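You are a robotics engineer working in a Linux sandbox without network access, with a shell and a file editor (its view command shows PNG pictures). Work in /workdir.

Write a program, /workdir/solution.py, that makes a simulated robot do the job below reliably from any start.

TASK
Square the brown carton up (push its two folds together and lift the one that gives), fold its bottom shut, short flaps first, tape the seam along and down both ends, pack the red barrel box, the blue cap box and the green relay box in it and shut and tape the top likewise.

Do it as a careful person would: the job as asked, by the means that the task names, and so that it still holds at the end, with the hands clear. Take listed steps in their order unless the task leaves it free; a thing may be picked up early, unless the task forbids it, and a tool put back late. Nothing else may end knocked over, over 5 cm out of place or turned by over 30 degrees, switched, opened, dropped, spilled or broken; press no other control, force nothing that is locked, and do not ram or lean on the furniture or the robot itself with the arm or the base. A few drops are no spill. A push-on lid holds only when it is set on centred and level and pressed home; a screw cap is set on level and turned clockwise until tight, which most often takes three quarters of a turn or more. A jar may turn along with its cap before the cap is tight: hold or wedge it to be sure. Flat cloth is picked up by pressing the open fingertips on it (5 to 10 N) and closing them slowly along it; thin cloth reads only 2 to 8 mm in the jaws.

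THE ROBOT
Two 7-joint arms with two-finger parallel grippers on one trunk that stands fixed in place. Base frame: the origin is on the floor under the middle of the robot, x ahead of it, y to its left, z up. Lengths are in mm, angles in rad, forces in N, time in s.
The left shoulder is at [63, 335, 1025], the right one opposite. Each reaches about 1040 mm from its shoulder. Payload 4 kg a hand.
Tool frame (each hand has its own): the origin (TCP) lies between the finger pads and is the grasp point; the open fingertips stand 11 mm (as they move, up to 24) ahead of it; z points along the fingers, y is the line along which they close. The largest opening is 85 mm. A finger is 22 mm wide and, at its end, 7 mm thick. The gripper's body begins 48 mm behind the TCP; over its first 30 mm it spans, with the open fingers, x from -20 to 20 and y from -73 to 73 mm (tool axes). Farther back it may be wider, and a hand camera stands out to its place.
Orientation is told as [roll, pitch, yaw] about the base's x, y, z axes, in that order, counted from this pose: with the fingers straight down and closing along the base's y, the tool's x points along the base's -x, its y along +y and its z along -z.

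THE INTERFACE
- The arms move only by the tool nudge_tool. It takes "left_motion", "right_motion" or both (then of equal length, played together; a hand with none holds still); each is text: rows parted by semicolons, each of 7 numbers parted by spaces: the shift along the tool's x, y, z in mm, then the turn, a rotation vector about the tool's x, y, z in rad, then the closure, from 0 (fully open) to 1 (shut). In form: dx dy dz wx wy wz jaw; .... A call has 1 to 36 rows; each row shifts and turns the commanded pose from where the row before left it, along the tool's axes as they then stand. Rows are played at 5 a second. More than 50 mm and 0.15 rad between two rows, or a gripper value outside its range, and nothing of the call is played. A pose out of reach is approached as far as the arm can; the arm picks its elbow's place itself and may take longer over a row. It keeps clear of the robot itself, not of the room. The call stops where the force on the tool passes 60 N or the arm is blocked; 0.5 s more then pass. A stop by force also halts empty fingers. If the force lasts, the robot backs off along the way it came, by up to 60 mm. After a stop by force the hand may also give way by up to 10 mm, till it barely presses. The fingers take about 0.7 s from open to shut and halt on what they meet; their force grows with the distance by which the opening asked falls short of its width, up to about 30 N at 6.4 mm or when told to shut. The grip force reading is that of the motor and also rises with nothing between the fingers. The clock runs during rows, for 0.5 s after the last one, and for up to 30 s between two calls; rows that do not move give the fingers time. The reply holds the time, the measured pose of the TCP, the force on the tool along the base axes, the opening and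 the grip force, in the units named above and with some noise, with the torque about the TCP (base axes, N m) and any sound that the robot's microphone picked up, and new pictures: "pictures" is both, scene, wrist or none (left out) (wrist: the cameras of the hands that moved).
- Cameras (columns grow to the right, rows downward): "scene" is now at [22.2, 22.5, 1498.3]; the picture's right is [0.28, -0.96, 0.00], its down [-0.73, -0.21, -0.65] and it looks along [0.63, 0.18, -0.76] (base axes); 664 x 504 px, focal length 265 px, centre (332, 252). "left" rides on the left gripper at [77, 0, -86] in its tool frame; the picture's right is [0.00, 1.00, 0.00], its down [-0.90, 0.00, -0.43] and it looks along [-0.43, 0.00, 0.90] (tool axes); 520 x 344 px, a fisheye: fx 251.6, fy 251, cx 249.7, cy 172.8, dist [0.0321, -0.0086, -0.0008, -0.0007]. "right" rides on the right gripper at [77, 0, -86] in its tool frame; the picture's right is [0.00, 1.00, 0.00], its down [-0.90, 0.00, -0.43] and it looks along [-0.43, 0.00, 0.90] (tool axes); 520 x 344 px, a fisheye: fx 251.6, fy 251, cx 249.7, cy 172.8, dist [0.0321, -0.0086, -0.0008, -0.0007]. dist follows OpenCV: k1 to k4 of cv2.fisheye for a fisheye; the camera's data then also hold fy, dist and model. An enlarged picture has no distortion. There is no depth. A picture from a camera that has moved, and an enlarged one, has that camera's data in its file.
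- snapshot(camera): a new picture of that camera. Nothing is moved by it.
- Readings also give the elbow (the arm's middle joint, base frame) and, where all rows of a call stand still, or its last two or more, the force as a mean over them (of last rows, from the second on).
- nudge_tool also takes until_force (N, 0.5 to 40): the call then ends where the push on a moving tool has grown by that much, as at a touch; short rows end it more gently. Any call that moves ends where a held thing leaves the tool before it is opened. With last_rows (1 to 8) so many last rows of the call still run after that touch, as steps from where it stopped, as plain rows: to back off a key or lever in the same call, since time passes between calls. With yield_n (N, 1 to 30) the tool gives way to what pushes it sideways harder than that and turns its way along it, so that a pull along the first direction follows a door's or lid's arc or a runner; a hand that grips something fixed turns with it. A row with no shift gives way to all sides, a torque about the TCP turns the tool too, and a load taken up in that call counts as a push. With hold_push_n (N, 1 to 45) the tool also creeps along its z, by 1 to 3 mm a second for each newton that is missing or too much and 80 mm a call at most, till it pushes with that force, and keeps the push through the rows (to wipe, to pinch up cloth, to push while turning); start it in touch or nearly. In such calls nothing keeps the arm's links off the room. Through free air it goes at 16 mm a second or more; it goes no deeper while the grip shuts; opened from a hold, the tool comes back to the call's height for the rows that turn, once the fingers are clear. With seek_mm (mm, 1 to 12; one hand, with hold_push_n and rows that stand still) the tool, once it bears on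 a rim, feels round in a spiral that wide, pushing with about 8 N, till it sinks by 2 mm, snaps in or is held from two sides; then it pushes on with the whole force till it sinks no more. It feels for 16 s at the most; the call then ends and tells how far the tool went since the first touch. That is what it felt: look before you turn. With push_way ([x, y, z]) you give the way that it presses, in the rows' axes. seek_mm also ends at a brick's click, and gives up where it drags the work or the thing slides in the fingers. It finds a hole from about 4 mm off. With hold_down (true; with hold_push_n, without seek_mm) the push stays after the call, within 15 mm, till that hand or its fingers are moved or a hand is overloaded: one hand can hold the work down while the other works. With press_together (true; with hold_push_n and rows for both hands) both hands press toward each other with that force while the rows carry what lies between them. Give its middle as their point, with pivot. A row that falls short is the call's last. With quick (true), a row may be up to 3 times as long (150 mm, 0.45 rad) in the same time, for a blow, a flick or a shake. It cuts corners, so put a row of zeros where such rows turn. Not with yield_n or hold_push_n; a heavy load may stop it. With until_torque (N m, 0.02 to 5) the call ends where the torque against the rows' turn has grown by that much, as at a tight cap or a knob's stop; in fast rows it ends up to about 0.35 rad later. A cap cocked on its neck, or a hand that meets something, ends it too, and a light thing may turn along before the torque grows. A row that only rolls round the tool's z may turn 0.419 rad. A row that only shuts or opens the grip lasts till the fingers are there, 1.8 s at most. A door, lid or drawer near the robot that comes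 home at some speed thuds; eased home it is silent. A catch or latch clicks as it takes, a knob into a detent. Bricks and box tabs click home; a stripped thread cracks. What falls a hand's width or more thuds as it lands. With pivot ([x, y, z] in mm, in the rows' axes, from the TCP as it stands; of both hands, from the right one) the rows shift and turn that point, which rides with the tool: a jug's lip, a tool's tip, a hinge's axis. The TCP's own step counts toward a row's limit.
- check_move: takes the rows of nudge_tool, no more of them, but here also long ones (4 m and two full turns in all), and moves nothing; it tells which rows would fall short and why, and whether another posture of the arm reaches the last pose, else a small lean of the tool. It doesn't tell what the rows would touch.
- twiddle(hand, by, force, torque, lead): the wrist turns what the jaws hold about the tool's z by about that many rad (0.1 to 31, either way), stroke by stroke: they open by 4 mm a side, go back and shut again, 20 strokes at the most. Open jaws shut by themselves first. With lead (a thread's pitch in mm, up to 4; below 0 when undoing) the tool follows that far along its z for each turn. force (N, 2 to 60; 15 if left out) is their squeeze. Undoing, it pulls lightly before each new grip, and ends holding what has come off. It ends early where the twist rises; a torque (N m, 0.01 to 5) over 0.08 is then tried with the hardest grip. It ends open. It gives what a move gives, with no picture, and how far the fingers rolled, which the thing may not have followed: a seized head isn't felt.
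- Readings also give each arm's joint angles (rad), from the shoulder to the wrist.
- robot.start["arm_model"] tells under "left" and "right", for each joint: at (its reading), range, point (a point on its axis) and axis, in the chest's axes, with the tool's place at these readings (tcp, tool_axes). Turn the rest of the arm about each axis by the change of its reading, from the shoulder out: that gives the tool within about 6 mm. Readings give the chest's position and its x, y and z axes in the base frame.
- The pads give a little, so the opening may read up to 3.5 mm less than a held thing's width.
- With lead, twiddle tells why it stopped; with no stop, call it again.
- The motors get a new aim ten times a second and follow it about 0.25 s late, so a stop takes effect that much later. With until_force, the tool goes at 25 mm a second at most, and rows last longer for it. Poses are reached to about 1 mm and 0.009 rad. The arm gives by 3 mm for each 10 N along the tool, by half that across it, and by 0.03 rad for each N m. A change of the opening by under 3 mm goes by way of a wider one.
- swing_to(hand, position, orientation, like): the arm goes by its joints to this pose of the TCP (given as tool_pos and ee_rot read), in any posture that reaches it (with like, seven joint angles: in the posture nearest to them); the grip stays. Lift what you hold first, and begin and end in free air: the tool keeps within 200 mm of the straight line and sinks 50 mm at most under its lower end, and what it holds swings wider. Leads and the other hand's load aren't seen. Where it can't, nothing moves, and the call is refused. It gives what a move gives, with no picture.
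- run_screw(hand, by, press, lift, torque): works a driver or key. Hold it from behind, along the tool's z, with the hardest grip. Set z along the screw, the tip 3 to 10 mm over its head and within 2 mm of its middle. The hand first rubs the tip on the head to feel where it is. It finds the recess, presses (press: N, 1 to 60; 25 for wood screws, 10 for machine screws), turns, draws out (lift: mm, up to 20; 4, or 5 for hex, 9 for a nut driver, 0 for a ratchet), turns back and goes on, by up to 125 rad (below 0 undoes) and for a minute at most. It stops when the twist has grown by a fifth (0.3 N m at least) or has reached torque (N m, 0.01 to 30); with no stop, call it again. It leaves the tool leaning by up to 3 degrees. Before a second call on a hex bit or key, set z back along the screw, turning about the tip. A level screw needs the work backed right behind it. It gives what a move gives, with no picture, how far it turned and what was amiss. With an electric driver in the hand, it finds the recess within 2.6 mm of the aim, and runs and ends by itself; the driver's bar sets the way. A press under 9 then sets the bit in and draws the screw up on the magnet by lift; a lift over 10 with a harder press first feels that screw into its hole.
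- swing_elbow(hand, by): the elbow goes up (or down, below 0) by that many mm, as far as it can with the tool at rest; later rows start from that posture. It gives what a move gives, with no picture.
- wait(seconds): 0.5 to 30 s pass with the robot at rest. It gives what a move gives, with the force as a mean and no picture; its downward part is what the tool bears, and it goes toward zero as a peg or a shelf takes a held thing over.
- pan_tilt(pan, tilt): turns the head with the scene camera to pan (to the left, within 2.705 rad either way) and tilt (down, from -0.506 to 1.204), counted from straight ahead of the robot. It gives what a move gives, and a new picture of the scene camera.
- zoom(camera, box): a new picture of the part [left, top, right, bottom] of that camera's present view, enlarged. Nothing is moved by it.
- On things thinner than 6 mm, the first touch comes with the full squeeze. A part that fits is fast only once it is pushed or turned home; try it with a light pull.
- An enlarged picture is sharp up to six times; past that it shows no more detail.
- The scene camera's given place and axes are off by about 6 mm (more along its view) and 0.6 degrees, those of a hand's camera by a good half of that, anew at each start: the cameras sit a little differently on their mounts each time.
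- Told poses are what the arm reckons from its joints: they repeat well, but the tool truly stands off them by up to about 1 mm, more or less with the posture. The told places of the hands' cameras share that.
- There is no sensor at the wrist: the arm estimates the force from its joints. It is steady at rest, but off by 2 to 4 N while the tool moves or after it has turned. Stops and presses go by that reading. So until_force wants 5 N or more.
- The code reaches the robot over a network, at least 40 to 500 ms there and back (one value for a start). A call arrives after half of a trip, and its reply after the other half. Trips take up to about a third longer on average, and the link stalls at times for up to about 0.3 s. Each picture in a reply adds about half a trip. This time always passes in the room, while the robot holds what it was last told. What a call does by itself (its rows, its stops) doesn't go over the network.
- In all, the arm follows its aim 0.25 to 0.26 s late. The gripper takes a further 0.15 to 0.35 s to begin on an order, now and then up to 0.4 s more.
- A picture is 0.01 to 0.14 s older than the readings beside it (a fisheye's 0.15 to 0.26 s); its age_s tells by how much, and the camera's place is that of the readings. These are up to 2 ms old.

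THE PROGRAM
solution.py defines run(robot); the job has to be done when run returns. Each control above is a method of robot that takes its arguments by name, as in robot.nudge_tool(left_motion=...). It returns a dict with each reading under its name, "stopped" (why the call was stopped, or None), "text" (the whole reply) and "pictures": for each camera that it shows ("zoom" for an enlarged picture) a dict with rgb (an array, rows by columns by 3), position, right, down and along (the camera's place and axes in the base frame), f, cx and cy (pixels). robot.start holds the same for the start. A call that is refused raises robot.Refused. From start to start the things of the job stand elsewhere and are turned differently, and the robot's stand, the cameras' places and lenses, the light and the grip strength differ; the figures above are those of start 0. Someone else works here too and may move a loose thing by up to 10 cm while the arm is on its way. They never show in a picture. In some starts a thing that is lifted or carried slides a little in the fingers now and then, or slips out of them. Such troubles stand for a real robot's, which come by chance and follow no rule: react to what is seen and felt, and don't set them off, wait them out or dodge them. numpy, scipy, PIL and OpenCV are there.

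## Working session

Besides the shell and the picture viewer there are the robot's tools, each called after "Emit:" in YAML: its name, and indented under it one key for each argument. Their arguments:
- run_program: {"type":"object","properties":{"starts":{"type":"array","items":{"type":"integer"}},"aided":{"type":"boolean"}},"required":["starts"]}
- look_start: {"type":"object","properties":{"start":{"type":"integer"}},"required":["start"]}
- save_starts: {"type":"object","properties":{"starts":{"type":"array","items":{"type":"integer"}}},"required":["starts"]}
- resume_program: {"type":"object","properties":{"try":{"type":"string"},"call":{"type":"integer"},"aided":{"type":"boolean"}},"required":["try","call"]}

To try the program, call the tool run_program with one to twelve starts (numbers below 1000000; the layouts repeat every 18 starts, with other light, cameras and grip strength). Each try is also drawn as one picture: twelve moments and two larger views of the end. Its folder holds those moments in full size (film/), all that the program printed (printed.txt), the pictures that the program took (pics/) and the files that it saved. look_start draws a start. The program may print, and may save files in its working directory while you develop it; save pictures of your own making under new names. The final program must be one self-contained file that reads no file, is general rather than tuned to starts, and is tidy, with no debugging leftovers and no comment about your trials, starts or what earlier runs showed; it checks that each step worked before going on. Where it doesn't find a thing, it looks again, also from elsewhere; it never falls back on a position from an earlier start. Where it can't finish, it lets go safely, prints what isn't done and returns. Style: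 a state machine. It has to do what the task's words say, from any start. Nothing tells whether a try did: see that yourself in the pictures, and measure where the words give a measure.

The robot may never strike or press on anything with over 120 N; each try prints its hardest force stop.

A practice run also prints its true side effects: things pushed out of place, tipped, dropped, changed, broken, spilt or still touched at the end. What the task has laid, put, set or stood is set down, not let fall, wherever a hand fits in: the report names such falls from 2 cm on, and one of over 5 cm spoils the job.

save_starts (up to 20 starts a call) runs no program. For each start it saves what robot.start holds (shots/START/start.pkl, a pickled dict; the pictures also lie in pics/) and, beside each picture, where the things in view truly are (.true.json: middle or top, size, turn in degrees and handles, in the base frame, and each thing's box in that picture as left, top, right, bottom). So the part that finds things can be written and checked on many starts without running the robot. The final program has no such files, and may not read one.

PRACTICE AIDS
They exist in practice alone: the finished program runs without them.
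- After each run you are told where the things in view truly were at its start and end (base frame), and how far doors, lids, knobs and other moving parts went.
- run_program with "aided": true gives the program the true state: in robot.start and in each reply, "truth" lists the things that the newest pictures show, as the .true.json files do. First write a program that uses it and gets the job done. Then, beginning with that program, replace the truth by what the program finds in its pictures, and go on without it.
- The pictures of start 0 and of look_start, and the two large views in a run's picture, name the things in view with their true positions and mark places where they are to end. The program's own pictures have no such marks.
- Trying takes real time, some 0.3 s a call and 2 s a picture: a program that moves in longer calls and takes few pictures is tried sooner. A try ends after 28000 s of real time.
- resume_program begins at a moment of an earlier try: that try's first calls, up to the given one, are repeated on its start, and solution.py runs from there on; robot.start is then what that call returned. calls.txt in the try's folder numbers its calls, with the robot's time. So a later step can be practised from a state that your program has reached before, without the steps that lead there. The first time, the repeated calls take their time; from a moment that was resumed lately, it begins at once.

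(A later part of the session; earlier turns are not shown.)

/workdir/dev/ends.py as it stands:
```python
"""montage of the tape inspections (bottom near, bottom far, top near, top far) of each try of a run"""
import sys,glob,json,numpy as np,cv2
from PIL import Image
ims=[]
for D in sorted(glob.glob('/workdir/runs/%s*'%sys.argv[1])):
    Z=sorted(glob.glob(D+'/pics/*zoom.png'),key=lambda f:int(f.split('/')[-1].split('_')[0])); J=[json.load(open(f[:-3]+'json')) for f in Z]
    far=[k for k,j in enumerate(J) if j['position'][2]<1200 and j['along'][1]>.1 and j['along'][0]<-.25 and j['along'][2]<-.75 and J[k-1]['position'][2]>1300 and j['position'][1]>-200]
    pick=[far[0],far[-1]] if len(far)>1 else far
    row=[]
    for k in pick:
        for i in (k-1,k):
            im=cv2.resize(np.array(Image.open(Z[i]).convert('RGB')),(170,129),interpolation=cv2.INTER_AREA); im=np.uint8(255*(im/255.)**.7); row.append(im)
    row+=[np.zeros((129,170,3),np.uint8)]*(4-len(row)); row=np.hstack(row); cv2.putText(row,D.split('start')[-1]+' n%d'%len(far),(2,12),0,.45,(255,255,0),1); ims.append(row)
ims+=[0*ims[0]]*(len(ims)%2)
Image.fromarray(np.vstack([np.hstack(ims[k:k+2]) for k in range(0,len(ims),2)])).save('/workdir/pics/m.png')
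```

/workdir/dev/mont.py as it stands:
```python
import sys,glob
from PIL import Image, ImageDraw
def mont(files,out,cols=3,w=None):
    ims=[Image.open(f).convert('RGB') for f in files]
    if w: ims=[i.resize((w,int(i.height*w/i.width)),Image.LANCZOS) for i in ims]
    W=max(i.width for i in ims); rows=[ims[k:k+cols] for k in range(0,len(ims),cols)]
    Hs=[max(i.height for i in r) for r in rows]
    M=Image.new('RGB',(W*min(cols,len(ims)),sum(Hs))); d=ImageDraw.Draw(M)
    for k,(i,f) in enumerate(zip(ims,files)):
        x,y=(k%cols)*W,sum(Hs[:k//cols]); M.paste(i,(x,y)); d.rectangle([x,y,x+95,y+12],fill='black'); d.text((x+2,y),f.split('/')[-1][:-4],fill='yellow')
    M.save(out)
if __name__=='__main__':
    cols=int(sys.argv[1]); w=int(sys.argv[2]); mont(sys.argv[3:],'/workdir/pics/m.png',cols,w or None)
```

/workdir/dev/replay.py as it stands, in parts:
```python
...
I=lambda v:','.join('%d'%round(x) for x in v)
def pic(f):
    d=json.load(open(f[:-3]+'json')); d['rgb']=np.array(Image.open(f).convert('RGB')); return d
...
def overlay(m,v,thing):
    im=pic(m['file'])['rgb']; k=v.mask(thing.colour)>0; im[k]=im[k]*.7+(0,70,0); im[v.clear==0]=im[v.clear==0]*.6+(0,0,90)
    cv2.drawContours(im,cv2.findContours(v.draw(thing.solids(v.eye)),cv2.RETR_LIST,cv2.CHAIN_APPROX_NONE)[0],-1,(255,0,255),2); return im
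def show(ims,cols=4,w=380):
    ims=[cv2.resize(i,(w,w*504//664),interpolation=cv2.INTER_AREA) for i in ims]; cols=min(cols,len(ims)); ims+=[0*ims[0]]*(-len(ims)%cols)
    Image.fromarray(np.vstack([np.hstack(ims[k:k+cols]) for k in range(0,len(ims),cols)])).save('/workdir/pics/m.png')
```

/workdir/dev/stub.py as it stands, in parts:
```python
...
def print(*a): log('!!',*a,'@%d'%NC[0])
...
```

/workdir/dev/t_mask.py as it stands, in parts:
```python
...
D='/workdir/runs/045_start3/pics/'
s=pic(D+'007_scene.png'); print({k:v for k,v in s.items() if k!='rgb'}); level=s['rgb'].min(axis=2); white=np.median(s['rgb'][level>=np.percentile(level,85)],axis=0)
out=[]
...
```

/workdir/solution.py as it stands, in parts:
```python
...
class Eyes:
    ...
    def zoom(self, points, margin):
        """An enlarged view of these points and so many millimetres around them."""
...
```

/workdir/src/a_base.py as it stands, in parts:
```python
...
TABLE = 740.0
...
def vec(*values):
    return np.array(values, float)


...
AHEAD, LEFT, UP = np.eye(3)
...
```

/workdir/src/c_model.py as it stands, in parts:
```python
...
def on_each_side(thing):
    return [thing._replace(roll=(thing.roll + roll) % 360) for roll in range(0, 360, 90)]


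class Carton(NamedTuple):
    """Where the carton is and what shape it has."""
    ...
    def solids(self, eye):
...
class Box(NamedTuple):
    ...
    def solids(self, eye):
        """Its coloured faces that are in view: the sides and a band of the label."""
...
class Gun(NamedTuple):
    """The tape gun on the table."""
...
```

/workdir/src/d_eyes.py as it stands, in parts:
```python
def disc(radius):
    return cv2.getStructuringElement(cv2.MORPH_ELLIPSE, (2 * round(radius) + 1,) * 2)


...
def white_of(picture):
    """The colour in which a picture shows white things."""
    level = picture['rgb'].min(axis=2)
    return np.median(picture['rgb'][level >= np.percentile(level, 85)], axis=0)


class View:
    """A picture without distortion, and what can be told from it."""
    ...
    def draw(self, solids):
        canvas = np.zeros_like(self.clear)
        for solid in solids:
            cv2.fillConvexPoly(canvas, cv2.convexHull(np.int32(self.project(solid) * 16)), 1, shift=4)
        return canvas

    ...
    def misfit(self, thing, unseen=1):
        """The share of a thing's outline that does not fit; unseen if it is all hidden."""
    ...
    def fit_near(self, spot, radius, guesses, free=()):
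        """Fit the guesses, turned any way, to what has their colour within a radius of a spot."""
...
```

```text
truly, at the start (base frame, mm): brown carton middle [529.0, 109.0, 742.0], turned -77.0 degrees; red barrel box middle [394.0, 294.0, 755.0], turned 75.0 degrees; brown carton inside top [488.0, 100.0, 818.0], turned -77.0 degrees; blue cap box middle [565.0, 398.0, 758.0], turned -170.0 degrees; green relay box middle [695.0, 322.0, 756.0], turned 142.0 degrees; brown carton back bottom flap middle [478.0, -56.0, 751.0], turned to 0.0 degrees (shut 90.0, open 0.0); brown carton front bottom flap middle [445.0, 90.0, 742.0], turned to 0.0 degrees (shut 90.0, open 0.0); brown carton left bottom flap middle [441.0, 125.0, 748.0], turned to 0.0 degrees (shut 90.0, open 0.0); brown carton back wall middle [562.0, -37.0, 751.0], turned to 178.0 degrees (shut 90.0, open 0.0); brown carton left wall middle [521.0, 143.0, 748.0], turned to 2.0 degrees (shut 90.0, open 0.0); brown carton back top flap middle [647.0, -18.0, 751.0], turned to 0.0 degrees (shut 90.0, open 0.0); brown carton front top flap middle [613.0, 128.0, 742.0], turned to 0.0 degrees (shut 90.0, open 0.0); brown carton left top flap middle [602.0, 161.0, 748.0], turned to 0.0 degrees (shut 90.0, open 0.0)
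truly, at the end (base frame, mm): brown carton middle [405.0, -13.0, 790.0], turned 15.0 degrees; red barrel box middle [347.0, -105.0, 762.0], turned -73.0 degrees; brown carton inside top [425.0, -87.0, 748.0], turned 15.0 degrees; blue cap box middle [500.0, -65.0, 765.0], turned 104.0 degrees; green relay box middle [424.0, -87.0, 760.0], turned 106.0 degrees; brown carton back top flap middle [432.0, -125.0, 838.0], turned to 90.2 degrees (shut 90.0, open 0.0); red tape gun middle [512.0, -379.0, 769.0], turned 10.0 degrees; brown carton back wall middle [442.0, -162.0, 790.0], turned to 89.1 degrees (shut 90.0, open 0.0); brown carton left top flap middle [353.0, -107.0, 834.0], turned to 90.0 degrees (shut 90.0, open 0.0); brown carton right top flap middle [495.0, -68.0, 834.0], turned to 90.0 degrees (shut 90.0, open 0.0); brown carton front top flap middle [415.0, -50.0, 838.0], turned to 90.3 degrees (shut 90.0, open 0.0); brown carton left wall middle [316.0, -116.0, 790.0], turned to 90.9 degrees (shut 90.0, open 0.0); brown carton back bottom flap middle [432.0, -125.0, 742.0], turned to 90.0 degrees (shut 90.0, open 0.0); brown carton left bottom flap middle [353.0, -107.0, 745.0], turned to 89.7 degrees (shut 90.0, open 0.0); brown carton right wall middle [532.0, -59.0, 790.0], turned to 90.9 degrees (shut 90.0, open 0.0); wide-bore barrel middle [500.0, -610.0, 752.0], turned -90.0 degrees
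truly, parts that move: brown carton back bottom flap turns from 90 (shut) to 0 (open) degrees: 0 at the start, -0.2 to 90.4 on the way, 90 at the end; brown carton front bottom flap turns from 90 (shut) to 0 (open) degrees: 0 at the start, -0.2 to 90.4 on the way, 90 at the end; brown carton left bottom flap turns from 90 (shut) to 0 (open) degrees: 0 at the start, 0 to 149.5 on the way, 89.7 at the end; brown carton back wall turns from 90 (shut) to 0 (open) degrees: 178 at the start, 45 to 178 on the way, 89.1 at the end; brown carton left wall turns from 90 (shut) to 0 (open) degrees: 2 at the start, 2 to 135 on the way, 90.9 at the end; brown carton back top flap turns from 90 (shut) to 0 (open) degrees: 0 at the start, -1.3 to 90.3 on the way, 90.2 at the end; brown carton front top flap turns from 90 (shut) to 0 (open) degrees: 0 at the start, -2.1 to 90.3 on the way, 90.3 at the end; brown carton left top flap turns from 90 (shut) to 0 (open) degrees: 0 at the start, 0 to 126.8 on the way, 90 at the end

start 1031: the program ran to its end; ended at 1490 s after 528 calls; force stops 0; side effects: none; picture: runs/064_start1031/film.png
truly, at the start (base frame, mm): brown carton middle [495.0, -15.0, 742.0], turned -90.0 degrees; red barrel box middle [408.0, 259.0, 755.0], turned 60.0 degrees; brown carton inside top [453.0, -15.0, 818.0], turned -90.0 degrees; blue cap box middle [473.0, 152.0, 758.0], turned 174.0 degrees; green relay box middle [650.0, 190.0, 756.0], turned -86.0 degrees; brown carton back wall middle [495.0, -165.0, 751.0], turned to 178.0 degrees (shut 90.0, open 0.0); brown carton back top flap middle [581.0, -165.0, 751.0], turned to 0.0 degrees (shut 90.0, open 0.0); brown carton back bottom flap middle [409.0, -165.0,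 751.0], turned to 0.0 degrees (shut 90.0, open 0.0); brown carton front top flap middle [581.0, -15.0, 742.0], turned to 0.0 degrees (shut 90.0, open 0.0); brown carton front bottom flap middle [409.0, -15.0, 742.0], turned to 0.0 degrees (shut 90.0, open 0.0); red tape gun middle [509.0, -431.0, 769.0], turned 10.0 degrees; brown carton left wall middle [495.0, 20.0, 748.0], turned to 2.0 degrees (shut 90.0, open 0.0); brown carton left top flap middle [577.0, 20.0, 748.0], turned to 0.0 degrees (shut 90.0, open 0.0); brown carton left bottom flap middle [413.0, 20.0, 748.0], turned to 0.0 degrees (shut 90.0, open 0.0); leaflet middle [819.0, -90.0, 873.0], turned -90.0 degrees
truly, at the end (base frame, mm): brown carton middle [407.0, -13.0, 790.0], turned 15.0 degrees; red barrel box middle [351.0, -105.0, 762.0], turned -74.0 degrees; brown carton inside top [426.0, -87.0, 748.0], turned 15.0 degrees; blue cap box middle [504.0, -66.0, 765.0], turned 104.0 degrees; green relay box middle [427.0, -85.0, 760.0], turned 106.0 degrees; brown carton back top flap middle [435.0, -125.0, 838.0], turned to 90.2 degrees (shut 90.0, open 0.0); red tape gun middle [516.0, -428.0, 769.0], turned 10.0 degrees; brown carton back wall middle [445.0, -162.0, 790.0], turned to 89.8 degrees (shut 90.0, open 0.0); brown carton left top flap middle [355.0, -106.0, 834.0], turned to 90.0 degrees (shut 90.0, open 0.0); brown carton right top flap middle [497.0, -68.0, 834.0], turned to 90.0 degrees (shut 90.0, open 0.0); brown carton front top flap middle [416.0, -50.0, 838.0], turned to 90.4 degrees (shut 90.0, open 0.0); brown carton left wall middle [318.0, -116.0, 790.0], turned to 90.2 degrees (shut 90.0, open 0.0); brown carton back bottom flap middle [435.0, -125.0, 742.0], turned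 to 90.1 degrees (shut 90.0, open 0.0); brown carton left bottom flap middle [355.0, -106.0, 745.0], turned to 89.8 degrees (shut 90.0, open 0.0); brown carton right wall middle [534.0, -59.0, 790.0], turned to 90.2 degrees (shut 90.0, open 0.0)
truly, parts that move: brown carton back wall turns from 90 (shut) to 0 (open) degrees: 178 at the start, 45 to 178 on the way, 89.8 at the end; brown carton back top flap turns from 90 (shut) to 0 (open) degrees: 0 at the start, -1.6 to 90.3 on the way, 90.2 at the end; brown carton back bottom flap turns from 90 (shut) to 0 (open) degrees: 0 at the start, -0.1 to 90.5 on the way, 90.1 at the end; brown carton front top flap turns from 90 (shut) to 0 (open) degrees: 0 at the start, -1.6 to 90.4 on the way, 90.4 at the end; brown carton front bottom flap turns from 90 (shut) to 0 (open) degrees: 0 at the start, 0 to 90.5 on the way, 90.1 at the end; brown carton left wall turns from 90 (shut) to 0 (open) degrees: 2 at the start, 2 to 135 on the way, 90.2 at the end; brown carton left top flap turns from 90 (shut) to 0 (open) degrees: 0 at the start, 0 to 127.4 on the way, 90 at the end; brown carton left bottom flap turns from 90 (shut) to 0 (open) degrees: 0 at the start, -0.7 to 148.3 on the way, 89.8 at the end
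take_box: the red box has moved
pack_box: the load slipped out of the left hand

start 1033: the program ran to its end; ended at 1206 s after 503 calls; force stops 0; side effects: none; picture: runs/064_start1033/film.png
truly, at the start (base frame, mm): brown carton middle [490.0, -68.0, 742.0], turned -98.0 degrees; red barrel box middle [333.0, 208.0, 755.0], turned 59.0 degrees; brown carton inside top [448.0, -62.0, 818.0], turned -98.0 degrees; blue cap box middle [597.0, 111.0, 758.0], turned -18.0 degrees; green relay box middle [452.0, 251.0, 756.0], turned -124.0 degrees; brown carton back wall middle [469.0, -216.0, 751.0], turned to 178.0 degrees (shut 90.0, open 0.0); brown carton back top flap middle [555.0, -228.0, 751.0], turned to 0.0 degrees (shut 90.0, open 0.0); brown carton back bottom flap middle [384.0, -204.0, 751.0], turned to 0.0 degrees (shut 90.0, open 0.0); brown carton front top flap middle [575.0, -79.0, 742.0], turned to 0.0 degrees (shut 90.0, open 0.0); brown carton left wall middle [494.0, -33.0, 748.0], turned to 2.0 degrees (shut 90.0, open 0.0); brown carton left top flap middle [576.0, -44.0, 748.0], turned to 0.0 degrees (shut 90.0, open 0.0); brown carton front bottom flap middle [404.0, -56.0, 742.0], turned to 0.0 degrees (shut 90.0, open 0.0); red tape gun middle [459.0, -431.0, 769.0], turned 10.0 degrees; brown carton left bottom flap middle [413.0, -22.0, 748.0], turned to 0.0 degrees (shut 90.0, open 0.0); leaflet middle [791.0, -39.0, 873.0], turned -85.0 degrees
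truly, at the end (base frame, mm): brown carton middle [343.0, -15.0, 790.0], turned 23.0 degrees; red barrel box middle [300.0, -114.0, 762.0], turned -65.0 degrees; brown carton inside top [373.0, -86.0, 748.0], turned 23.0 degrees; blue cap box middle [445.0, -53.0, 765.0], turned -68.0 degrees; green relay box middle [372.0, -83.0, 760.0], turned 113.0 degrees; red tape gun middle [462.0, -427.0, 769.0], turned 11.0 degrees; brown carton back top flap middle [387.0, -122.0, 838.0], turned to 90.2 degrees (shut 90.0, open 0.0); brown carton back wall middle [402.0, -157.0, 790.0], turned to 89.5 degrees (shut 90.0, open 0.0); brown carton left top flap middle [305.0, -115.0, 834.0], turned to 90.0 degrees (shut 90.0, open 0.0); brown carton right top flap middle [440.0, -57.0, 834.0], turned to 90.0 degrees (shut 90.0, open 0.0); brown carton front top flap middle [358.0, -50.0, 838.0], turned to 90.3 degrees (shut 90.0, open 0.0); brown carton left wall middle [270.0, -130.0, 790.0], turned to 90.5 degrees (shut 90.0, open 0.0); brown carton back bottom flap middle [387.0, -122.0, 742.0], turned to 90.1 degrees (shut 90.0, open 0.0); brown carton right wall middle [476.0, -43.0, 790.0], turned to 90.5 degrees (shut 90.0, open 0.0); brown carton left bottom flap middle [305.0, -115.0, 745.0], turned to 89.8 degrees (shut 90.0, open 0.0)
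truly, parts that move: brown carton back wall turns from 90 (shut) to 0 (open) degrees: 178 at the start, 45 to 178 on the way, 89.5 at the end; brown carton back top flap turns from 90 (shut) to 0 (open) degrees: 0 at the start, -0.5 to 90.3 on the way, 90.2 at the end; brown carton back bottom flap turns from 90 (shut) to 0 (open) degrees: 0 at the start, -0.1 to 90.4 on the way, 90.1 at the end; brown carton front top flap turns from 90 (shut) to 0 (open) degrees: 0 at the start, -2.3 to 90.4 on the way, 90.3 at the end; brown carton left wall turns from 90 (shut) to 0 (open) degrees: 2 at the start, 2 to 135 on the way, 90.5 at the end; brown carton left top flap turns from 90 (shut) to 0 (open) degrees: 0 at the start, 0 to 126.5 on the way, 90 at the end; brown carton front bottom flap turns from 90 (shut) to 0 (open) degrees: 0 at the start, -0.1 to 90.5 on the way, 90.1 at the end; brown carton left bottom flap turns from 90 (shut) to 0 (open) degrees: 0 at the start, -0.2 to 149.3 on the way, 89.8 at the end

start 1034: the program ran to its end; ended at 552 s after 238 calls; force stops 0; side effects: none; picture: runs/064_start1034/film.png
truly, at the start (base frame, mm): brown carton middle [525.0, 50.0, 742.0], turned -117.0 degrees; red barrel box middle [365.0, 296.0, 755.0], turned 135.0 degrees; brown carton inside top [488.0, 69.0, 818.0], turned -117.0 degrees; blue cap box middle [455.0, 423.0, 758.0], turned -97.0 degrees; green relay box middle [561.0, 238.0, 756.0], turned 43.0 degrees; brown carton back wall middle [457.0, -84.0, 751.0], turned to 178.0 degrees (shut 90.0, open 0.0); brown carton back bottom flap middle [380.0, -44.0, 751.0], turned to 0.0 degrees (shut 90.0, open 0.0); brown carton back top flap middle [534.0, -123.0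, 751.0], turned to 0.0 degrees (shut 90.0, open 0.0); brown carton front bottom flap middle [449.0, 89.0, 742.0], turned to 0.0 degrees (shut 90.0, open 0.0); brown carton left wall middle [542.0, 81.0, 748.0], turned to 2.0 degrees (shut 90.0, open 0.0); brown carton left bottom flap middle [468.0, 119.0, 748.0], turned to 0.0 degrees (shut 90.0, open 0.0); brown carton front top flap middle [602.0, 10.0, 742.0], turned to 0.0 degrees (shut 90.0, open 0.0); brown carton left top flap middle [615.0, 43.0, 748.0], turned to 0.0 degrees (shut 90.0, open 0.0); red tape gun middle [509.0, -331.0, 769.0], turned 10.0 degrees; leaflet middle [804.0, 118.0, 873.0], turned -82.0 degrees
truly, at the end (base frame, mm): brown carton middle [468.0, 130.0, 742.0], turned -87.0 degrees; red barrel box middle [362.0, 298.0, 755.0], turned 134.0 degrees; brown carton inside top [426.0, 128.0, 818.0], turned -87.0 degrees; blue cap box middle [455.0, 423.0, 758.0], turned -97.0 degrees; green relay box middle [621.0, 261.0, 756.0], turned 41.0 degrees; red tape gun middle [509.0, -331.0, 769.0], turned 10.0 degrees; brown carton left wall middle [465.0, 185.0, 795.0], turned to 41.6 degrees (shut 90.0, open 0.0); brown carton left bottom flap middle [383.0, 181.0, 795.0], turned to 0.0 degrees (shut 90.0, open 0.0); brown carton left top flap middle [548.0, 188.0, 794.0], turned to 0.9 degrees (shut 90.0, open 0.0); wide-bore barrel middle [500.0, -560.0, 752.0], turned -90.0 degrees; brown carton back wall middle [473.0, 18.0, 845.0], turned to 138.4 degrees (shut 90.0, open 0.0); brown carton front bottom flap middle [382.0, 125.0, 742.0], turned to 1.0 degrees (shut 90.0, open 0.0); brown carton back bottom flap middle [387.0, 13.0, 845.0], turned to 0.0 degrees (shut 90.0, open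 0.0); brown carton front top flap middle [554.0, 134.0, 742.0], turned to 0.7 degrees (shut 90.0, open 0.0); brown carton back top flap middle [560.0, 22.0, 845.0], turned to 0.2 degrees (shut 90.0, open 0.0); brown carton right bottom flap middle [394.0, -41.0, 792.0], turned to 0.0 degrees (shut 90.0, open 0.0)
truly, parts that move: brown carton back wall turns from 90 (shut) to 0 (open) degrees: 178 at the start, 88.5 to 178 on the way, 138.4 at the end; brown carton back bottom flap turns from 90 (shut) to 0 (open) degrees: 0 at the start, 0 to 0 on the way, 0 at the end; brown carton back top flap turns from 90 (shut) to 0 (open) degrees: 0 at the start, 0 to 0.2 on the way, 0.2 at the end; brown carton front bottom flap turns from 90 (shut) to 0 (open) degrees: 0 at the start, 0 to 1.1 on the way, 1 at the end; brown carton left wall turns from 90 (shut) to 0 (open) degrees: 2 at the start, 2 to 91.5 on the way, 41.6 at the end; brown carton left bottom flap turns from 90 (shut) to 0 (open) degrees: 0 at the start, 0 to 0 on the way, 0 at the end; brown carton front top flap turns from 90 (shut) to 0 (open) degrees: 0 at the start, 0 to 0.8 on the way, 0.7 at the end; brown carton left top flap turns from 90 (shut) to 0 (open) degrees: 0 at the start, 0 to 1.1 on the way, 0.9 at the end
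square: stopped in row 2 (left hand): the force on the tool changed by as much as was asked; the commanded pose now lies on the row's line, as far along as the tool got
square: stopped in row 2 (left hand): the force on the tool changed by as much as was asked; the commanded pose now lies on the row's line, as far along as the tool got
square: stopped in row 2 (left hand): the force on the tool changed by as much as was asked; the commanded pose now lies on the row's line, as far along as the tool got
square: stopped in row 2 (left hand): the force on the tool changed by as much as was asked; the commanded pose now lies on the row's line, as far along as the tool got
square: stopped in row 2 (left hand): the force on the tool changed by as much as was asked; the commanded pose now lies on the row's line, as far along as the tool got
square: stopped in row 2 (left hand): the force on the tool changed by as much as was asked; the commanded pose now lies on the row's line, as far along as the tool got
square: stopped in row 2 (left hand): the force on the tool changed by as much as was asked; the commanded pose now lies on the row's line, as far along as the tool got
square: stopped in row 2 (left hand): the force on the tool changed by as much as was asked; the commanded pose now lies on the row's line, as far along as the tool got
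square: stopped in row 2 (left hand): the force on the tool changed by as much as was asked; the commanded pose now lies on the row's line, as far along as the tool got
Not done: square the carton, fold the bottom shut, tape the bottom, pack the red box, pack the blue box, pack the green box, fold the top shut, tape the top

start 1040: the program ran to its end; ended at 1396 s after 553 calls; force stops 0; side effects: none; picture: runs/064_start1040/film.png
truly, at the start (base frame, mm): brown carton middle [458.0, -50.0, 742.0], turned -99.0 degrees; red barrel box middle [501.0, 179.0, 755.0], turned 8.0 degrees; brown carton inside top [417.0, -44.0, 818.0], turned -99.0 degrees; blue cap box middle [470.0, 330.0, 758.0], turned 57.0 degrees; green relay box middle [652.0, 196.0, 756.0], turned 164.0 degrees; brown carton front top flap middle [544.0, -64.0, 742.0], turned to 0.0 degrees (shut 90.0, open 0.0); brown carton left top flap middle [545.0, -29.0, 748.0], turned to 0.0 degrees (shut 90.0, open 0.0); brown carton back top flap middle [520.0, -212.0, 751.0], turned to 0.0 degrees (shut 90.0, open 0.0); brown carton left wall middle [464.0, -16.0, 748.0], turned to 2.0 degrees (shut 90.0, open 0.0); brown carton back wall middle [435.0, -198.0, 751.0], turned to 178.0 degrees (shut 90.0, open 0.0); leaflet middle [772.0, -105.0, 873.0], turned -86.0 degrees; brown carton left bottom flap middle [383.0, -3.0, 748.0], turned to 0.0 degrees (shut 90.0, open 0.0); brown carton front bottom flap middle [373.0, -37.0, 742.0], turned to 0.0 degrees (shut 90.0, open 0.0); brown carton back bottom flap middle [350.0, -185.0, 751.0], turned to 0.0 degrees (shut 90.0, open 0.0); red tape gun middle [459.0, -431.0, 769.0], turned 10.0 degrees
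truly, at the end (base frame, mm): brown carton middle [343.0, -14.0, 790.0], turned 22.0 degrees; red barrel box middle [302.0, -113.0, 762.0], turned -66.0 degrees; brown carton inside top [372.0, -85.0, 748.0], turned 22.0 degrees; blue cap box middle [448.0, -55.0, 765.0], turned -69.0 degrees; green relay box middle [376.0, -86.0, 760.0], turned 113.0 degrees; red tape gun middle [460.0, -427.0, 769.0], turned 10.0 degrees; brown carton back top flap middle [388.0, -121.0, 838.0], turned to 90.2 degrees (shut 90.0, open 0.0); brown carton back wall middle [402.0, -156.0, 790.0], turned to 90.4 degrees (shut 90.0, open 0.0); brown carton left top flap middle [304.0, -113.0, 834.0], turned to 90.0 degrees (shut 90.0, open 0.0); brown carton right top flap middle [441.0, -57.0, 834.0], turned to 90.0 degrees (shut 90.0, open 0.0); brown carton front top flap middle [358.0, -49.0, 838.0], turned to 90.3 degrees (shut 90.0, open 0.0); brown carton left wall middle [269.0, -127.0, 790.0], turned to 89.6 degrees (shut 90.0, open 0.0); brown carton back bottom flap middle [388.0, -121.0, 742.0], turned to 90.1 degrees (shut 90.0, open 0.0); brown carton right wall middle [476.0, -43.0, 790.0], turned to 89.6 degrees (shut 90.0, open 0.0); brown carton left bottom flap middle [304.0, -113.0, 745.0], turned to 89.8 degrees (shut 90.0, open 0.0)
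truly, parts that move: brown carton front top flap turns from 90 (shut) to 0 (open) degrees: 0 at the start, -2.6 to 90.4 on the way, 90.3 at the end; brown carton left top flap turns from 90 (shut) to 0 (open) degrees: 0 at the start, 0 to 126.6 on the way, 90 at the end; brown carton back top flap turns from 90 (shut) to 0 (open) degrees: 0 at the start, -1.5 to 90.3 on the way, 90.2 at the end; brown carton left wall turns from 90 (shut) to 0 (open) degrees: 2 at the start, 2 to 135 on the way, 89.6 at the end; brown carton back wall turns from 90 (shut) to 0 (open) degrees: 178 at the start, 45 to 178 on the way, 90.4 at the end; brown carton left bottom flap turns from 90 (shut) to 0 (open) degrees: 0 at the start, -0.1 to 153.3 on the way, 89.8 at the end; brown carton front bottom flap turns from 90 (shut) to 0 (open) degrees: 0 at the start, 0 to 90.6 on the way, 90.1 at the end; brown carton back bottom flap turns from 90 (shut) to 0 (open) degrees: 0 at the start, -0.1 to 90.5 on the way, 90.1 at the end

start 1045: the program ran to its end; ended at 1166 s after 524 calls; force stops 0; side effects: none; picture: runs/064_start1045/film.png
truly, at the start (base frame, mm): brown carton middle [529.0, 109.0, 742.0], turned -77.0 degrees; red barrel box middle [394.0, 294.0, 755.0], turned 75.0 degrees; brown carton inside top [488.0, 100.0, 818.0], turned -77.0 degrees; blue cap box middle [565.0, 398.0, 758.0], turned -170.0 degrees; green relay box middle [695.0, 322.0, 756.0], turned 142.0 degrees; brown carton back bottom flap middle [478.0, -56.0, 751.0], turned to 0.0 degrees (shut 90.0, open 0.0); brown carton back wall middle [562.0, -37.0, 751.0], turned to 178.0 degrees (shut 90.0, open 0.0); brown carton front bottom flap middle [445.0, 90.0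, 742.0], turned to 0.0 degrees (shut 90.0, open 0.0); brown carton left bottom flap middle [441.0, 125.0, 748.0], turned to 0.0 degrees (shut 90.0, open 0.0); brown carton left wall middle [521.0, 143.0, 748.0], turned to 2.0 degrees (shut 90.0, open 0.0); brown carton back top flap middle [647.0, -18.0, 751.0], turned to 0.0 degrees (shut 90.0, open 0.0); brown carton front top flap middle [613.0, 128.0, 742.0], turned to 0.0 degrees (shut 90.0, open 0.0); brown carton left top flap middle [602.0, 161.0, 748.0], turned to 0.0 degrees (shut 90.0, open 0.0); leaflet middle [787.0, 38.0, 873.0], turned -79.0 degrees; red tape gun middle [509.0, -381.0, 769.0], turned 10.0 degrees
truly, at the end (base frame, mm): brown carton middle [403.0, -9.0, 790.0], turned 15.0 degrees; red barrel box middle [347.0, -101.0, 762.0], turned -73.0 degrees; brown carton inside top [422.0, -83.0, 748.0], turned 15.0 degrees; blue cap box middle [500.0, -63.0, 765.0], turned 103.0 degrees; green relay box middle [424.0, -84.0, 760.0], turned 106.0 degrees; red tape gun middle [512.0, -380.0, 789.0], turned 73.0 degrees; brown carton back top flap middle [434.0, -128.0, 861.0], turned to 52.9 degrees (shut 90.0, open 0.0); brown carton back wall middle [442.0, -158.0, 790.0], turned to 89.9 degrees (shut 90.0, open 0.0); brown carton left top flap middle [351.0, -102.0, 836.0], turned to 87.3 degrees (shut 90.0, open 0.0); brown carton front top flap middle [411.0, -38.0, 861.0], turned to 52.8 degrees (shut 90.0, open 0.0); brown carton right top flap middle [493.0, -64.0, 836.0], turned to 87.3 degrees (shut 90.0, open 0.0); brown carton left wall middle [314.0, -112.0, 790.0], turned to 90.1 degrees (shut 90.0, open 0.0); brown carton back bottom flap middle [432.0, -121.0, 742.0], turned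 to 90.0 degrees (shut 90.0, open 0.0); brown carton left bottom flap middle [351.0, -102.0, 745.0], turned to 89.7 degrees (shut 90.0, open 0.0); brown carton right wall middle [530.0, -55.0, 790.0], turned to 90.1 degrees (shut 90.0, open 0.0); wide-bore barrel middle [500.0, -610.0, 752.0], turned -90.0 degrees
truly, parts that move: brown carton back bottom flap turns from 90 (shut) to 0 (open) degrees: 0 at the start, -0.1 to 90.4 on the way, 90 at the end; brown carton back wall turns from 90 (shut) to 0 (open) degrees: 178 at the start, 45 to 178 on the way, 89.9 at the end; brown carton front bottom flap turns from 90 (shut) to 0 (open) degrees: 0 at the start, 0 to 90.5 on the way, 90 at the end; brown carton left bottom flap turns from 90 (shut) to 0 (open) degrees: 0 at the start, 0 to 150.1 on the way, 89.7 at the end; brown carton left wall turns from 90 (shut) to 0 (open) degrees: 2 at the start, 2 to 135 on the way, 90.1 at the end; brown carton back top flap turns from 90 (shut) to 0 (open) degrees: 0 at the start, -1.6 to 90.3 on the way, 52.9 at the end; brown carton front top flap turns from 90 (shut) to 0 (open) degrees: 0 at the start, -2.4 to 90.3 on the way, 52.8 at the end; brown carton left top flap turns from 90 (shut) to 0 (open) degrees: 0 at the start, 0 to 127.4 on the way, 87.3 at the end
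tape: the tape gun has slid in the fingers
lay_gun_down: the load slipped out of the right hand
inspect_tape: the top is not wholly taped
fetch_gun: the tape gun is not to be seen
fetch_gun: the tape gun is not to be seen
fetch_gun: the tape gun is not to be seen
fetch_gun: the tape gun is not to be seen
fetch_gun: the tape gun is not to be seen
Not done: tape the top
```

```bash
cd /workdir; cp -r src bak/src064; for s in 1022 1045 1034; do ls runs/064_start$s/pics/*.png | xargs -n1 basename | sort -n | tail -62 | sed 's/_zoom.png/z/;s/_scene.png/S/' | tr '\n' ' '; echo; done; ls runs/064_start1022/film
```

```text
549z 550z 551S 552z 553z 554S 555S 556z 557z 558S 559z 560z 561S 562z 563z 564S 565z 566z 567S 568S 569z 570z 571S 572z 573z 574S 575z 576z 577S 578z 579z 580S 581S 582z 583z 584S 585z 586z 587S 588z 589z 590S 591z 592z 593S 594S 595z 596z 597S 598z 599z 600S 601z 602z 603S 604z 605z 606S 607S 608z 609z 610S 
503z 507z 515z 516S 517z 518z 519S 520z 521z 522S 523S 524z 525z 526S 527z 528S 529z 530z 531S 532z 533z 534S 535S 536z 537z 538S 539z 540S 541z 542z 543S 544z 545z 546S 547S 548z 549z 550S 551z 552S 553z 554z 555S 556z 557z 558S 559S 560z 561z 562S 563z 564S 565z 566z 567S 568z 569z 570S 571S 572z 573z 574S 
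000_left.png 000_right.png 000S 007S 008z 009z 015z 016z 019z 021z 025z 026z 033z 034S 035z 036z 037z 038S 039z 040z 041S 042z 043z 044S 045z 046z 047z 055z 068z 069z 077z 086z 115z 116z 117z 124z 134z 135z 142z 153z 154z 161z 171z 172z 179z 189z 190z 197z 207z 208z 214z 224z 225z 232z 242z 243z 250z 259z 260z 267z 277z 
00_0s.png
01_58s.png
02_171s.png
03_449s.png
04_778s.png
05_1067s.png
06_1195s.png
07_1208s.png
08_1220s.png
09_1229s.png
10_1236s.png
11_1240s.png
```

```bash
cd /workdir && python3 dev/mont.py 4 330 runs/064_start1022/pics/{595,596,598,599}_zoom.png runs/064_start1045/pics/{563,565,566,569}_zoom.png runs/064_start1034/pics/{086,115,117,124}_zoom.png
```

```text
(no output)
```

View /workdir/pics/m.png

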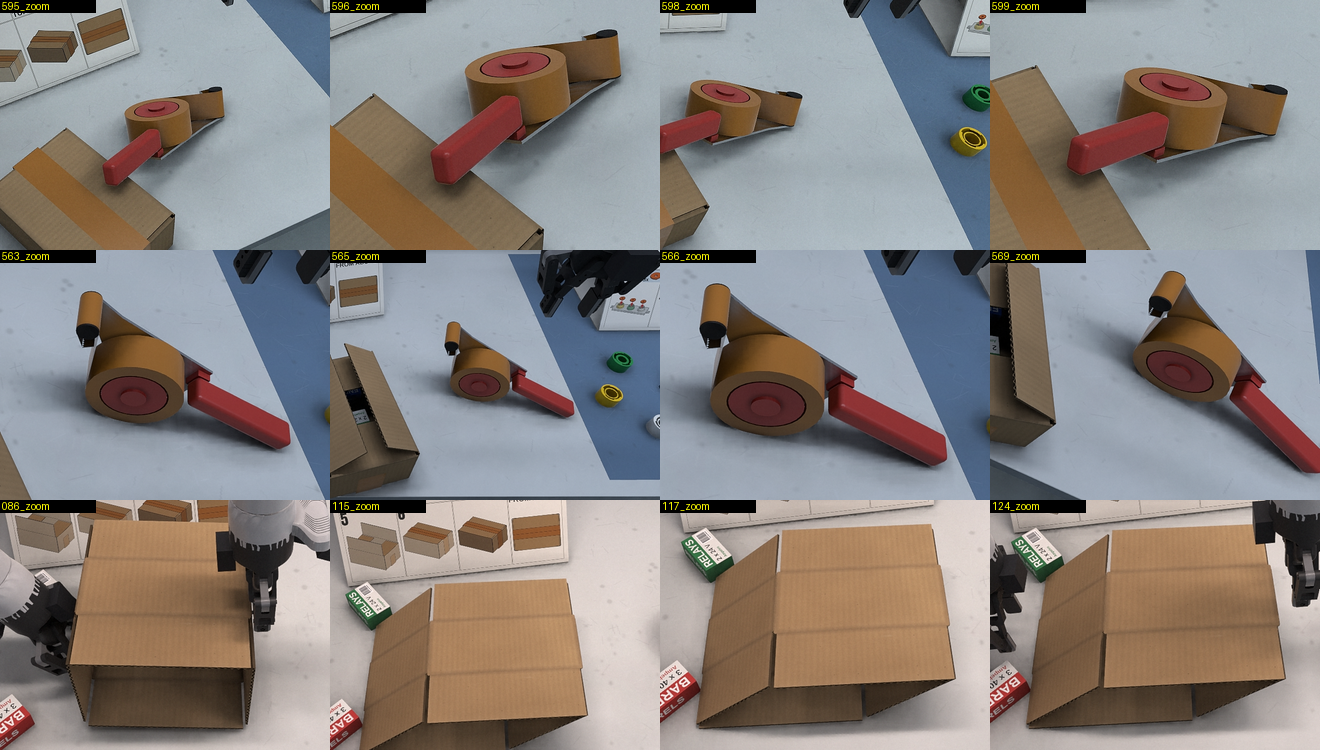

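```bash
cd /workdir && cat > /tmp/e.py <<'E'
exec(open('/workdir/dev/replay.py').read())
ims=[]
for D,n,s in (('064_start1045',563,562),('064_start1022',596,594)):
    f=f'/workdir/runs/{D}/pics/{n}_zoom.png'; S=pic(f'/workdir/runs/{D}/pics/{s}_scene.png'); v=View(pic(f),white_of(S)); print(white_of(S))
    spot=vec(512,-380,770) if '45' in D else vec(463,-243,800)
    if '22' in D: v.clear=1-cv2.dilate(v.draw(Carton('upright',vec(374,-86,740),23,0,90,90).solids(v.eye)),disc(2))
    R=[v.fit_near(spot,220,[g]) for g in on_each_side(Gun(TABLE*UP,0))]
    for r in R: print(I(r.place),round(r.yaw),r.roll,'%.2f'%v.misfit(r))
    r=min(R,key=v.misfit); ims.append(overlay({'file':f},v,r))
show(ims,2,600)
E
python3 /tmp/e.py; grep -h "tape gun" runs/057_start119/printed.txt | head -3; grep -i "orange" runs/062_start209/log.txt | head -12 | tr '\n' ' '
```

```text
[171. 181. 194.]
527,-394,740 49 0 0.32
517,-307,740 -95 90 0.48
586,-360,740 -147 180 0.65
507,-377,740 74 270 0.25
[181. 193. 199.]
483,-241,740 -70 0 0.36
464,-236,740 -78 90 0.38
514,-314,740 -60 180 0.63
476,-286,740 105 270 0.52
  see m orange 559,-332,10,0 m0.12 e0,-1,0   see m orange 558,-332,10,0 m0.11 e-1,-1,0   see c orange 558,-333,10,0 m0.08 e-1,-2,0   see m orange 564,-332,9,0 m0.11 e0,-1,-1   see c orange 563,-333,9,0 m0.07 e-1,-2,-1   SEE m orange 593,-247,137,270 m0.39 e37,-29,158   SEE m orange 593,-246,137,270 m0.41 e37,-28,158   see m orange 556,-219,-21,0 m0.13 e0,-1,0   see m orange 557,-219,-21,0 m0.13 e1,-1,0   see c orange 556,-218,-20,0 m0.09 e0,0,1   see m orange 557,-332,9,0 m0.11 e0,-1,-1   see m orange 556,-332,9,0 m0.12 e-1,-1,-1 
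```

View /workdir/pics/m.png

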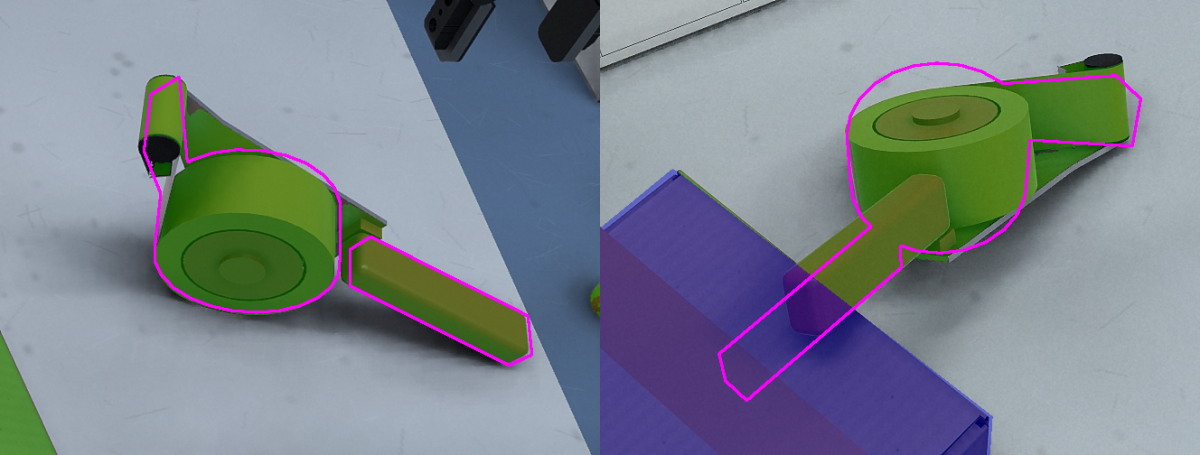

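```bash
cd /workdir && ls runs/064_start1034/film; grep -h green runs/062_start206/log.txt runs/051_start8/log.txt | tr '\n' ' '; sed -n 60,112p runs/064_start1034/calls.txt | awk '{printf "%s:%s%s ",$1,substr($4,1,1),$2}'; echo; sed -n 60,112p runs/063_start1016/calls.txt | awk '{printf "%s:%s%s ",$1,substr($4,1,1),$2}'; python3 dev/mont.py 4 330 runs/064_start1034/pics/{069,077,086,116}_zoom.png
```

```text
00_0s.png
01_29s.png
02_49s.png
03_57s.png
04_89s.png
05_122s.png
06_177s.png
07_227s.png
08_291s.png
09_369s.png
10_464s.png
11_552s.png
  see m green 559,237,42,0 m0.10 e-2,-1,-1   see m green 559,237,42,0 m0.10 e-2,-1,-1   see m green 559,237,42,0 m0.09 e-2,-1,-1   see m green 559,237,42,0 m0.09 e-2,-1,-1   see c green 559,238,42,0 m0.06 e-2,0,-1   see m green 564,237,41,0 m0.09 e3,-1,-2   see m green 564,237,42,0 m0.09 e3,-1,-1   see c green 564,237,41,0 m0.07 e3,-1,-2   INHAND green rel -4,-1,14 tilt 0 @380 pack_box:9 w46 60:s115.0 61:n116.0 62:n117.2 63:z117.3 64:n120.2 65:n122.4 66:n124.9 67:n130.2 68:s131.4 69:n132.2 70:z132.3 71:w145.0 72:n148.4 73:n150.4 74:s157.6 75:n158.8 76:n162.2 77:n165.8 78:n167.8 79:s168.8 80:n169.6 81:s171.2 82:n173.8 83:n175.4 84:n176.7 85:n181.0 86:n182.6 87:n184.6 88:n186.4 89:s190.7 90:n192.0 91:s196.7 92:n198.1 93:z198.2 94:z198.5 95:z198.8 96:s204.6 97:n205.8 98:s212.7 99:n213.9 100:n215.1 101:z215.2 102:n217.4 103:n219.4 104:n221.4 105:s227.1 106:n228.3 107:n229.5 108:s236.4 109:n237.9 110:z238.1 111:z238.4 112:s244.2 
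60:s115.5 61:n116.9 62:n118.0 63:z118.1 64:n120.8 65:n123.0 66:n129.9 67:s131.1 68:n131.9 69:z132.0 70:w144.7 71:n148.1 72:n150.1 73:s157.2 74:n158.3 75:n161.7 76:n165.3 77:n167.3 78:s169.0 79:n170.6 80:s172.1 81:n174.1 82:n175.0 83:n179.6 84:n181.2 85:n182.4 86:n184.2 87:n186.1 88:s190.4 89:n191.8 90:s196.5 91:n197.8 92:z197.9 93:z198.3 94:s200.9 95:n202.1 96:s205.2 97:n206.4 98:n207.6 99:z207.7 100:n210.2 101:n212.0 102:n215.2 103:w227.8 104:n230.9 105:n232.5 106:n234.1 107:s236.7 108:s239.3 109:z239.3 110:z239.6 111:s246.0 112:n247.3 
```

View /workdir/pics/m.png

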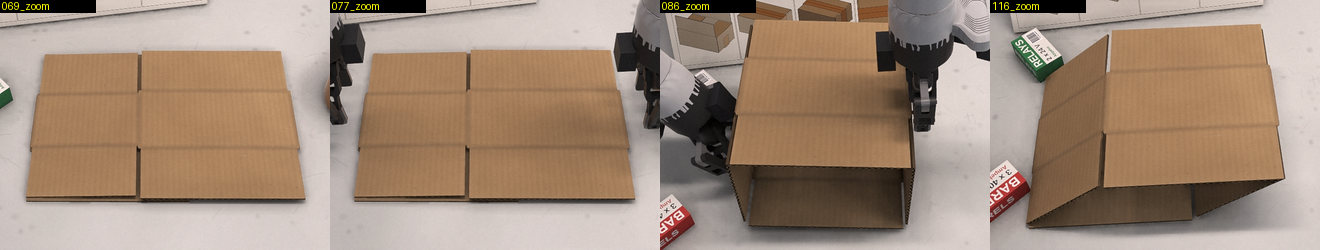

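```bash
cd /workdir && cat > dev/probe.py <<'E'
def run(robot):
    s=robot.start
    print({k:s.get(k) for k in ('left_tool_pos','right_tool_pos','left_wrist_force','right_wrist_force','stopped','left_width','right_width')})
    robot.zoom(camera='scene',box=[180,150,480,378])
E
cp dev/probe.py solution.py
```

```text
(no output)
```

Emit:
resume_program:
  try: "064_start1034"
  call: 84

```text
start 1034: the program ran to its end; ended at 177 s after 1 calls; force stops 0; side effects: w carton right is still touched; w carton left is still touched; picture: runs/065_start1034/film.png
truly, at the start (base frame, mm): brown carton middle [525.0, 50.0, 742.0], turned -117.0 degrees; red barrel box middle [365.0, 296.0, 755.0], turned 135.0 degrees; brown carton inside top [488.0, 69.0, 818.0], turned -117.0 degrees; blue cap box middle [455.0, 423.0, 758.0], turned -97.0 degrees; green relay box middle [561.0, 238.0, 756.0], turned 43.0 degrees; brown carton back wall middle [457.0, -84.0, 751.0], turned to 178.0 degrees (shut 90.0, open 0.0); brown carton back bottom flap middle [380.0, -44.0, 751.0], turned to 0.0 degrees (shut 90.0, open 0.0); brown carton back top flap middle [534.0, -123.0, 751.0], turned to 0.0 degrees (shut 90.0, open 0.0); brown carton front bottom flap middle [449.0, 89.0, 742.0], turned to 0.0 degrees (shut 90.0, open 0.0); brown carton left wall middle [542.0, 81.0, 748.0], turned to 2.0 degrees (shut 90.0, open 0.0); brown carton left bottom flap middle [468.0, 119.0, 748.0], turned to 0.0 degrees (shut 90.0, open 0.0); brown carton front top flap middle [602.0, 10.0, 742.0], turned to 0.0 degrees (shut 90.0, open 0.0); brown carton left top flap middle [615.0, 43.0, 748.0], turned to 0.0 degrees (shut 90.0, open 0.0); red tape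 gun middle [509.0, -331.0, 769.0], turned 10.0 degrees; leaflet middle [804.0, 118.0, 873.0], turned -82.0 degrees
truly, at the end (base frame, mm): brown carton middle [495.0, 57.0, 766.0], turned -88.0 degrees; red barrel box middle [365.0, 296.0, 755.0], turned 135.0 degrees; brown carton inside top [461.0, 63.0, 847.0], turned -88.0 degrees; blue cap box middle [455.0, 423.0, 758.0], turned -97.0 degrees; green relay box middle [613.0, 248.0, 756.0], turned 45.0 degrees; brown carton left wall middle [500.0, 161.0, 834.0], turned to 78.9 degrees (shut 90.0, open 0.0); brown carton right wall middle [507.0, -62.0, 850.0], turned to 78.9 degrees (shut 90.0, open 0.0); brown carton right bottom flap middle [425.0, -64.0, 860.0], turned to 0.0 degrees (shut 90.0, open 0.0); brown carton left top flap middle [582.0, 162.0, 824.0], turned to 0.0 degrees (shut 90.0, open 0.0); brown carton left bottom flap middle [418.0, 159.0, 843.0], turned to 0.0 degrees (shut 90.0, open 0.0); brown carton right top flap middle [589.0, -61.0, 841.0], turned to 0.0 degrees (shut 90.0, open 0.0); brown carton back wall middle [512.0, 41.0, 918.0], turned to 101.1 degrees (shut 90.0, open 0.0); brown carton back bottom flap middle [427.0, 39.0, 928.0], turned to 0.0 degrees (shut 90.0, open 0.0); brown carton front top flap middle [581.0, 59.0, 756.0], turned to 0.2 degrees (shut 90.0, open 0.0); brown carton back top flap middle [598.0, 43.0, 908.0], turned to 0.0 degrees (shut 90.0, open 0.0); brown carton front bottom flap middle [409.0, 56.0, 776.0], turned to 0.1 degrees (shut 90.0, open 0.0)
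truly, parts that move: brown carton back wall turns from 90 (shut) to 0 (open) degrees: 178 at the start, 88.5 to 178 on the way, 101.1 at the end; brown carton back bottom flap turns from 90 (shut) to 0 (open) degrees: 0 at the start, 0 to 0 on the way, 0 at the end; brown carton back top flap turns from 90 (shut) to 0 (open) degrees: 0 at the start, 0 to 0 on the way, 0 at the end; brown carton front bottom flap turns from 90 (shut) to 0 (open) degrees: 0 at the start, 0 to 0.2 on the way, 0.1 at the end; brown carton left wall turns from 90 (shut) to 0 (open) degrees: 2 at the start, 2 to 91.5 on the way, 78.9 at the end; brown carton left bottom flap turns from 90 (shut) to 0 (open) degrees: 0 at the start, 0 to 0 on the way, 0 at the end; brown carton front top flap turns from 90 (shut) to 0 (open) degrees: 0 at the start, 0 to 0.2 on the way, 0.2 at the end; brown carton left top flap turns from 90 (shut) to 0 (open) degrees: 0 at the start, 0 to 0 on the way, 0 at the end
{'left_tool_pos': [501.2, 181.4, 843.5], 'right_tool_pos': [505.6, -85.3, 843.4], 'left_wrist_force': [-2.5, 0.3, 0.8], 'right_wrist_force': [1.6, -2.5, 0.3], 'stopped': 'stopped in row 3 (left hand): the held thing left the tool; the commanded pose is now the measured one', 'left_width': 69.6, 'right_width': 70.0}
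```

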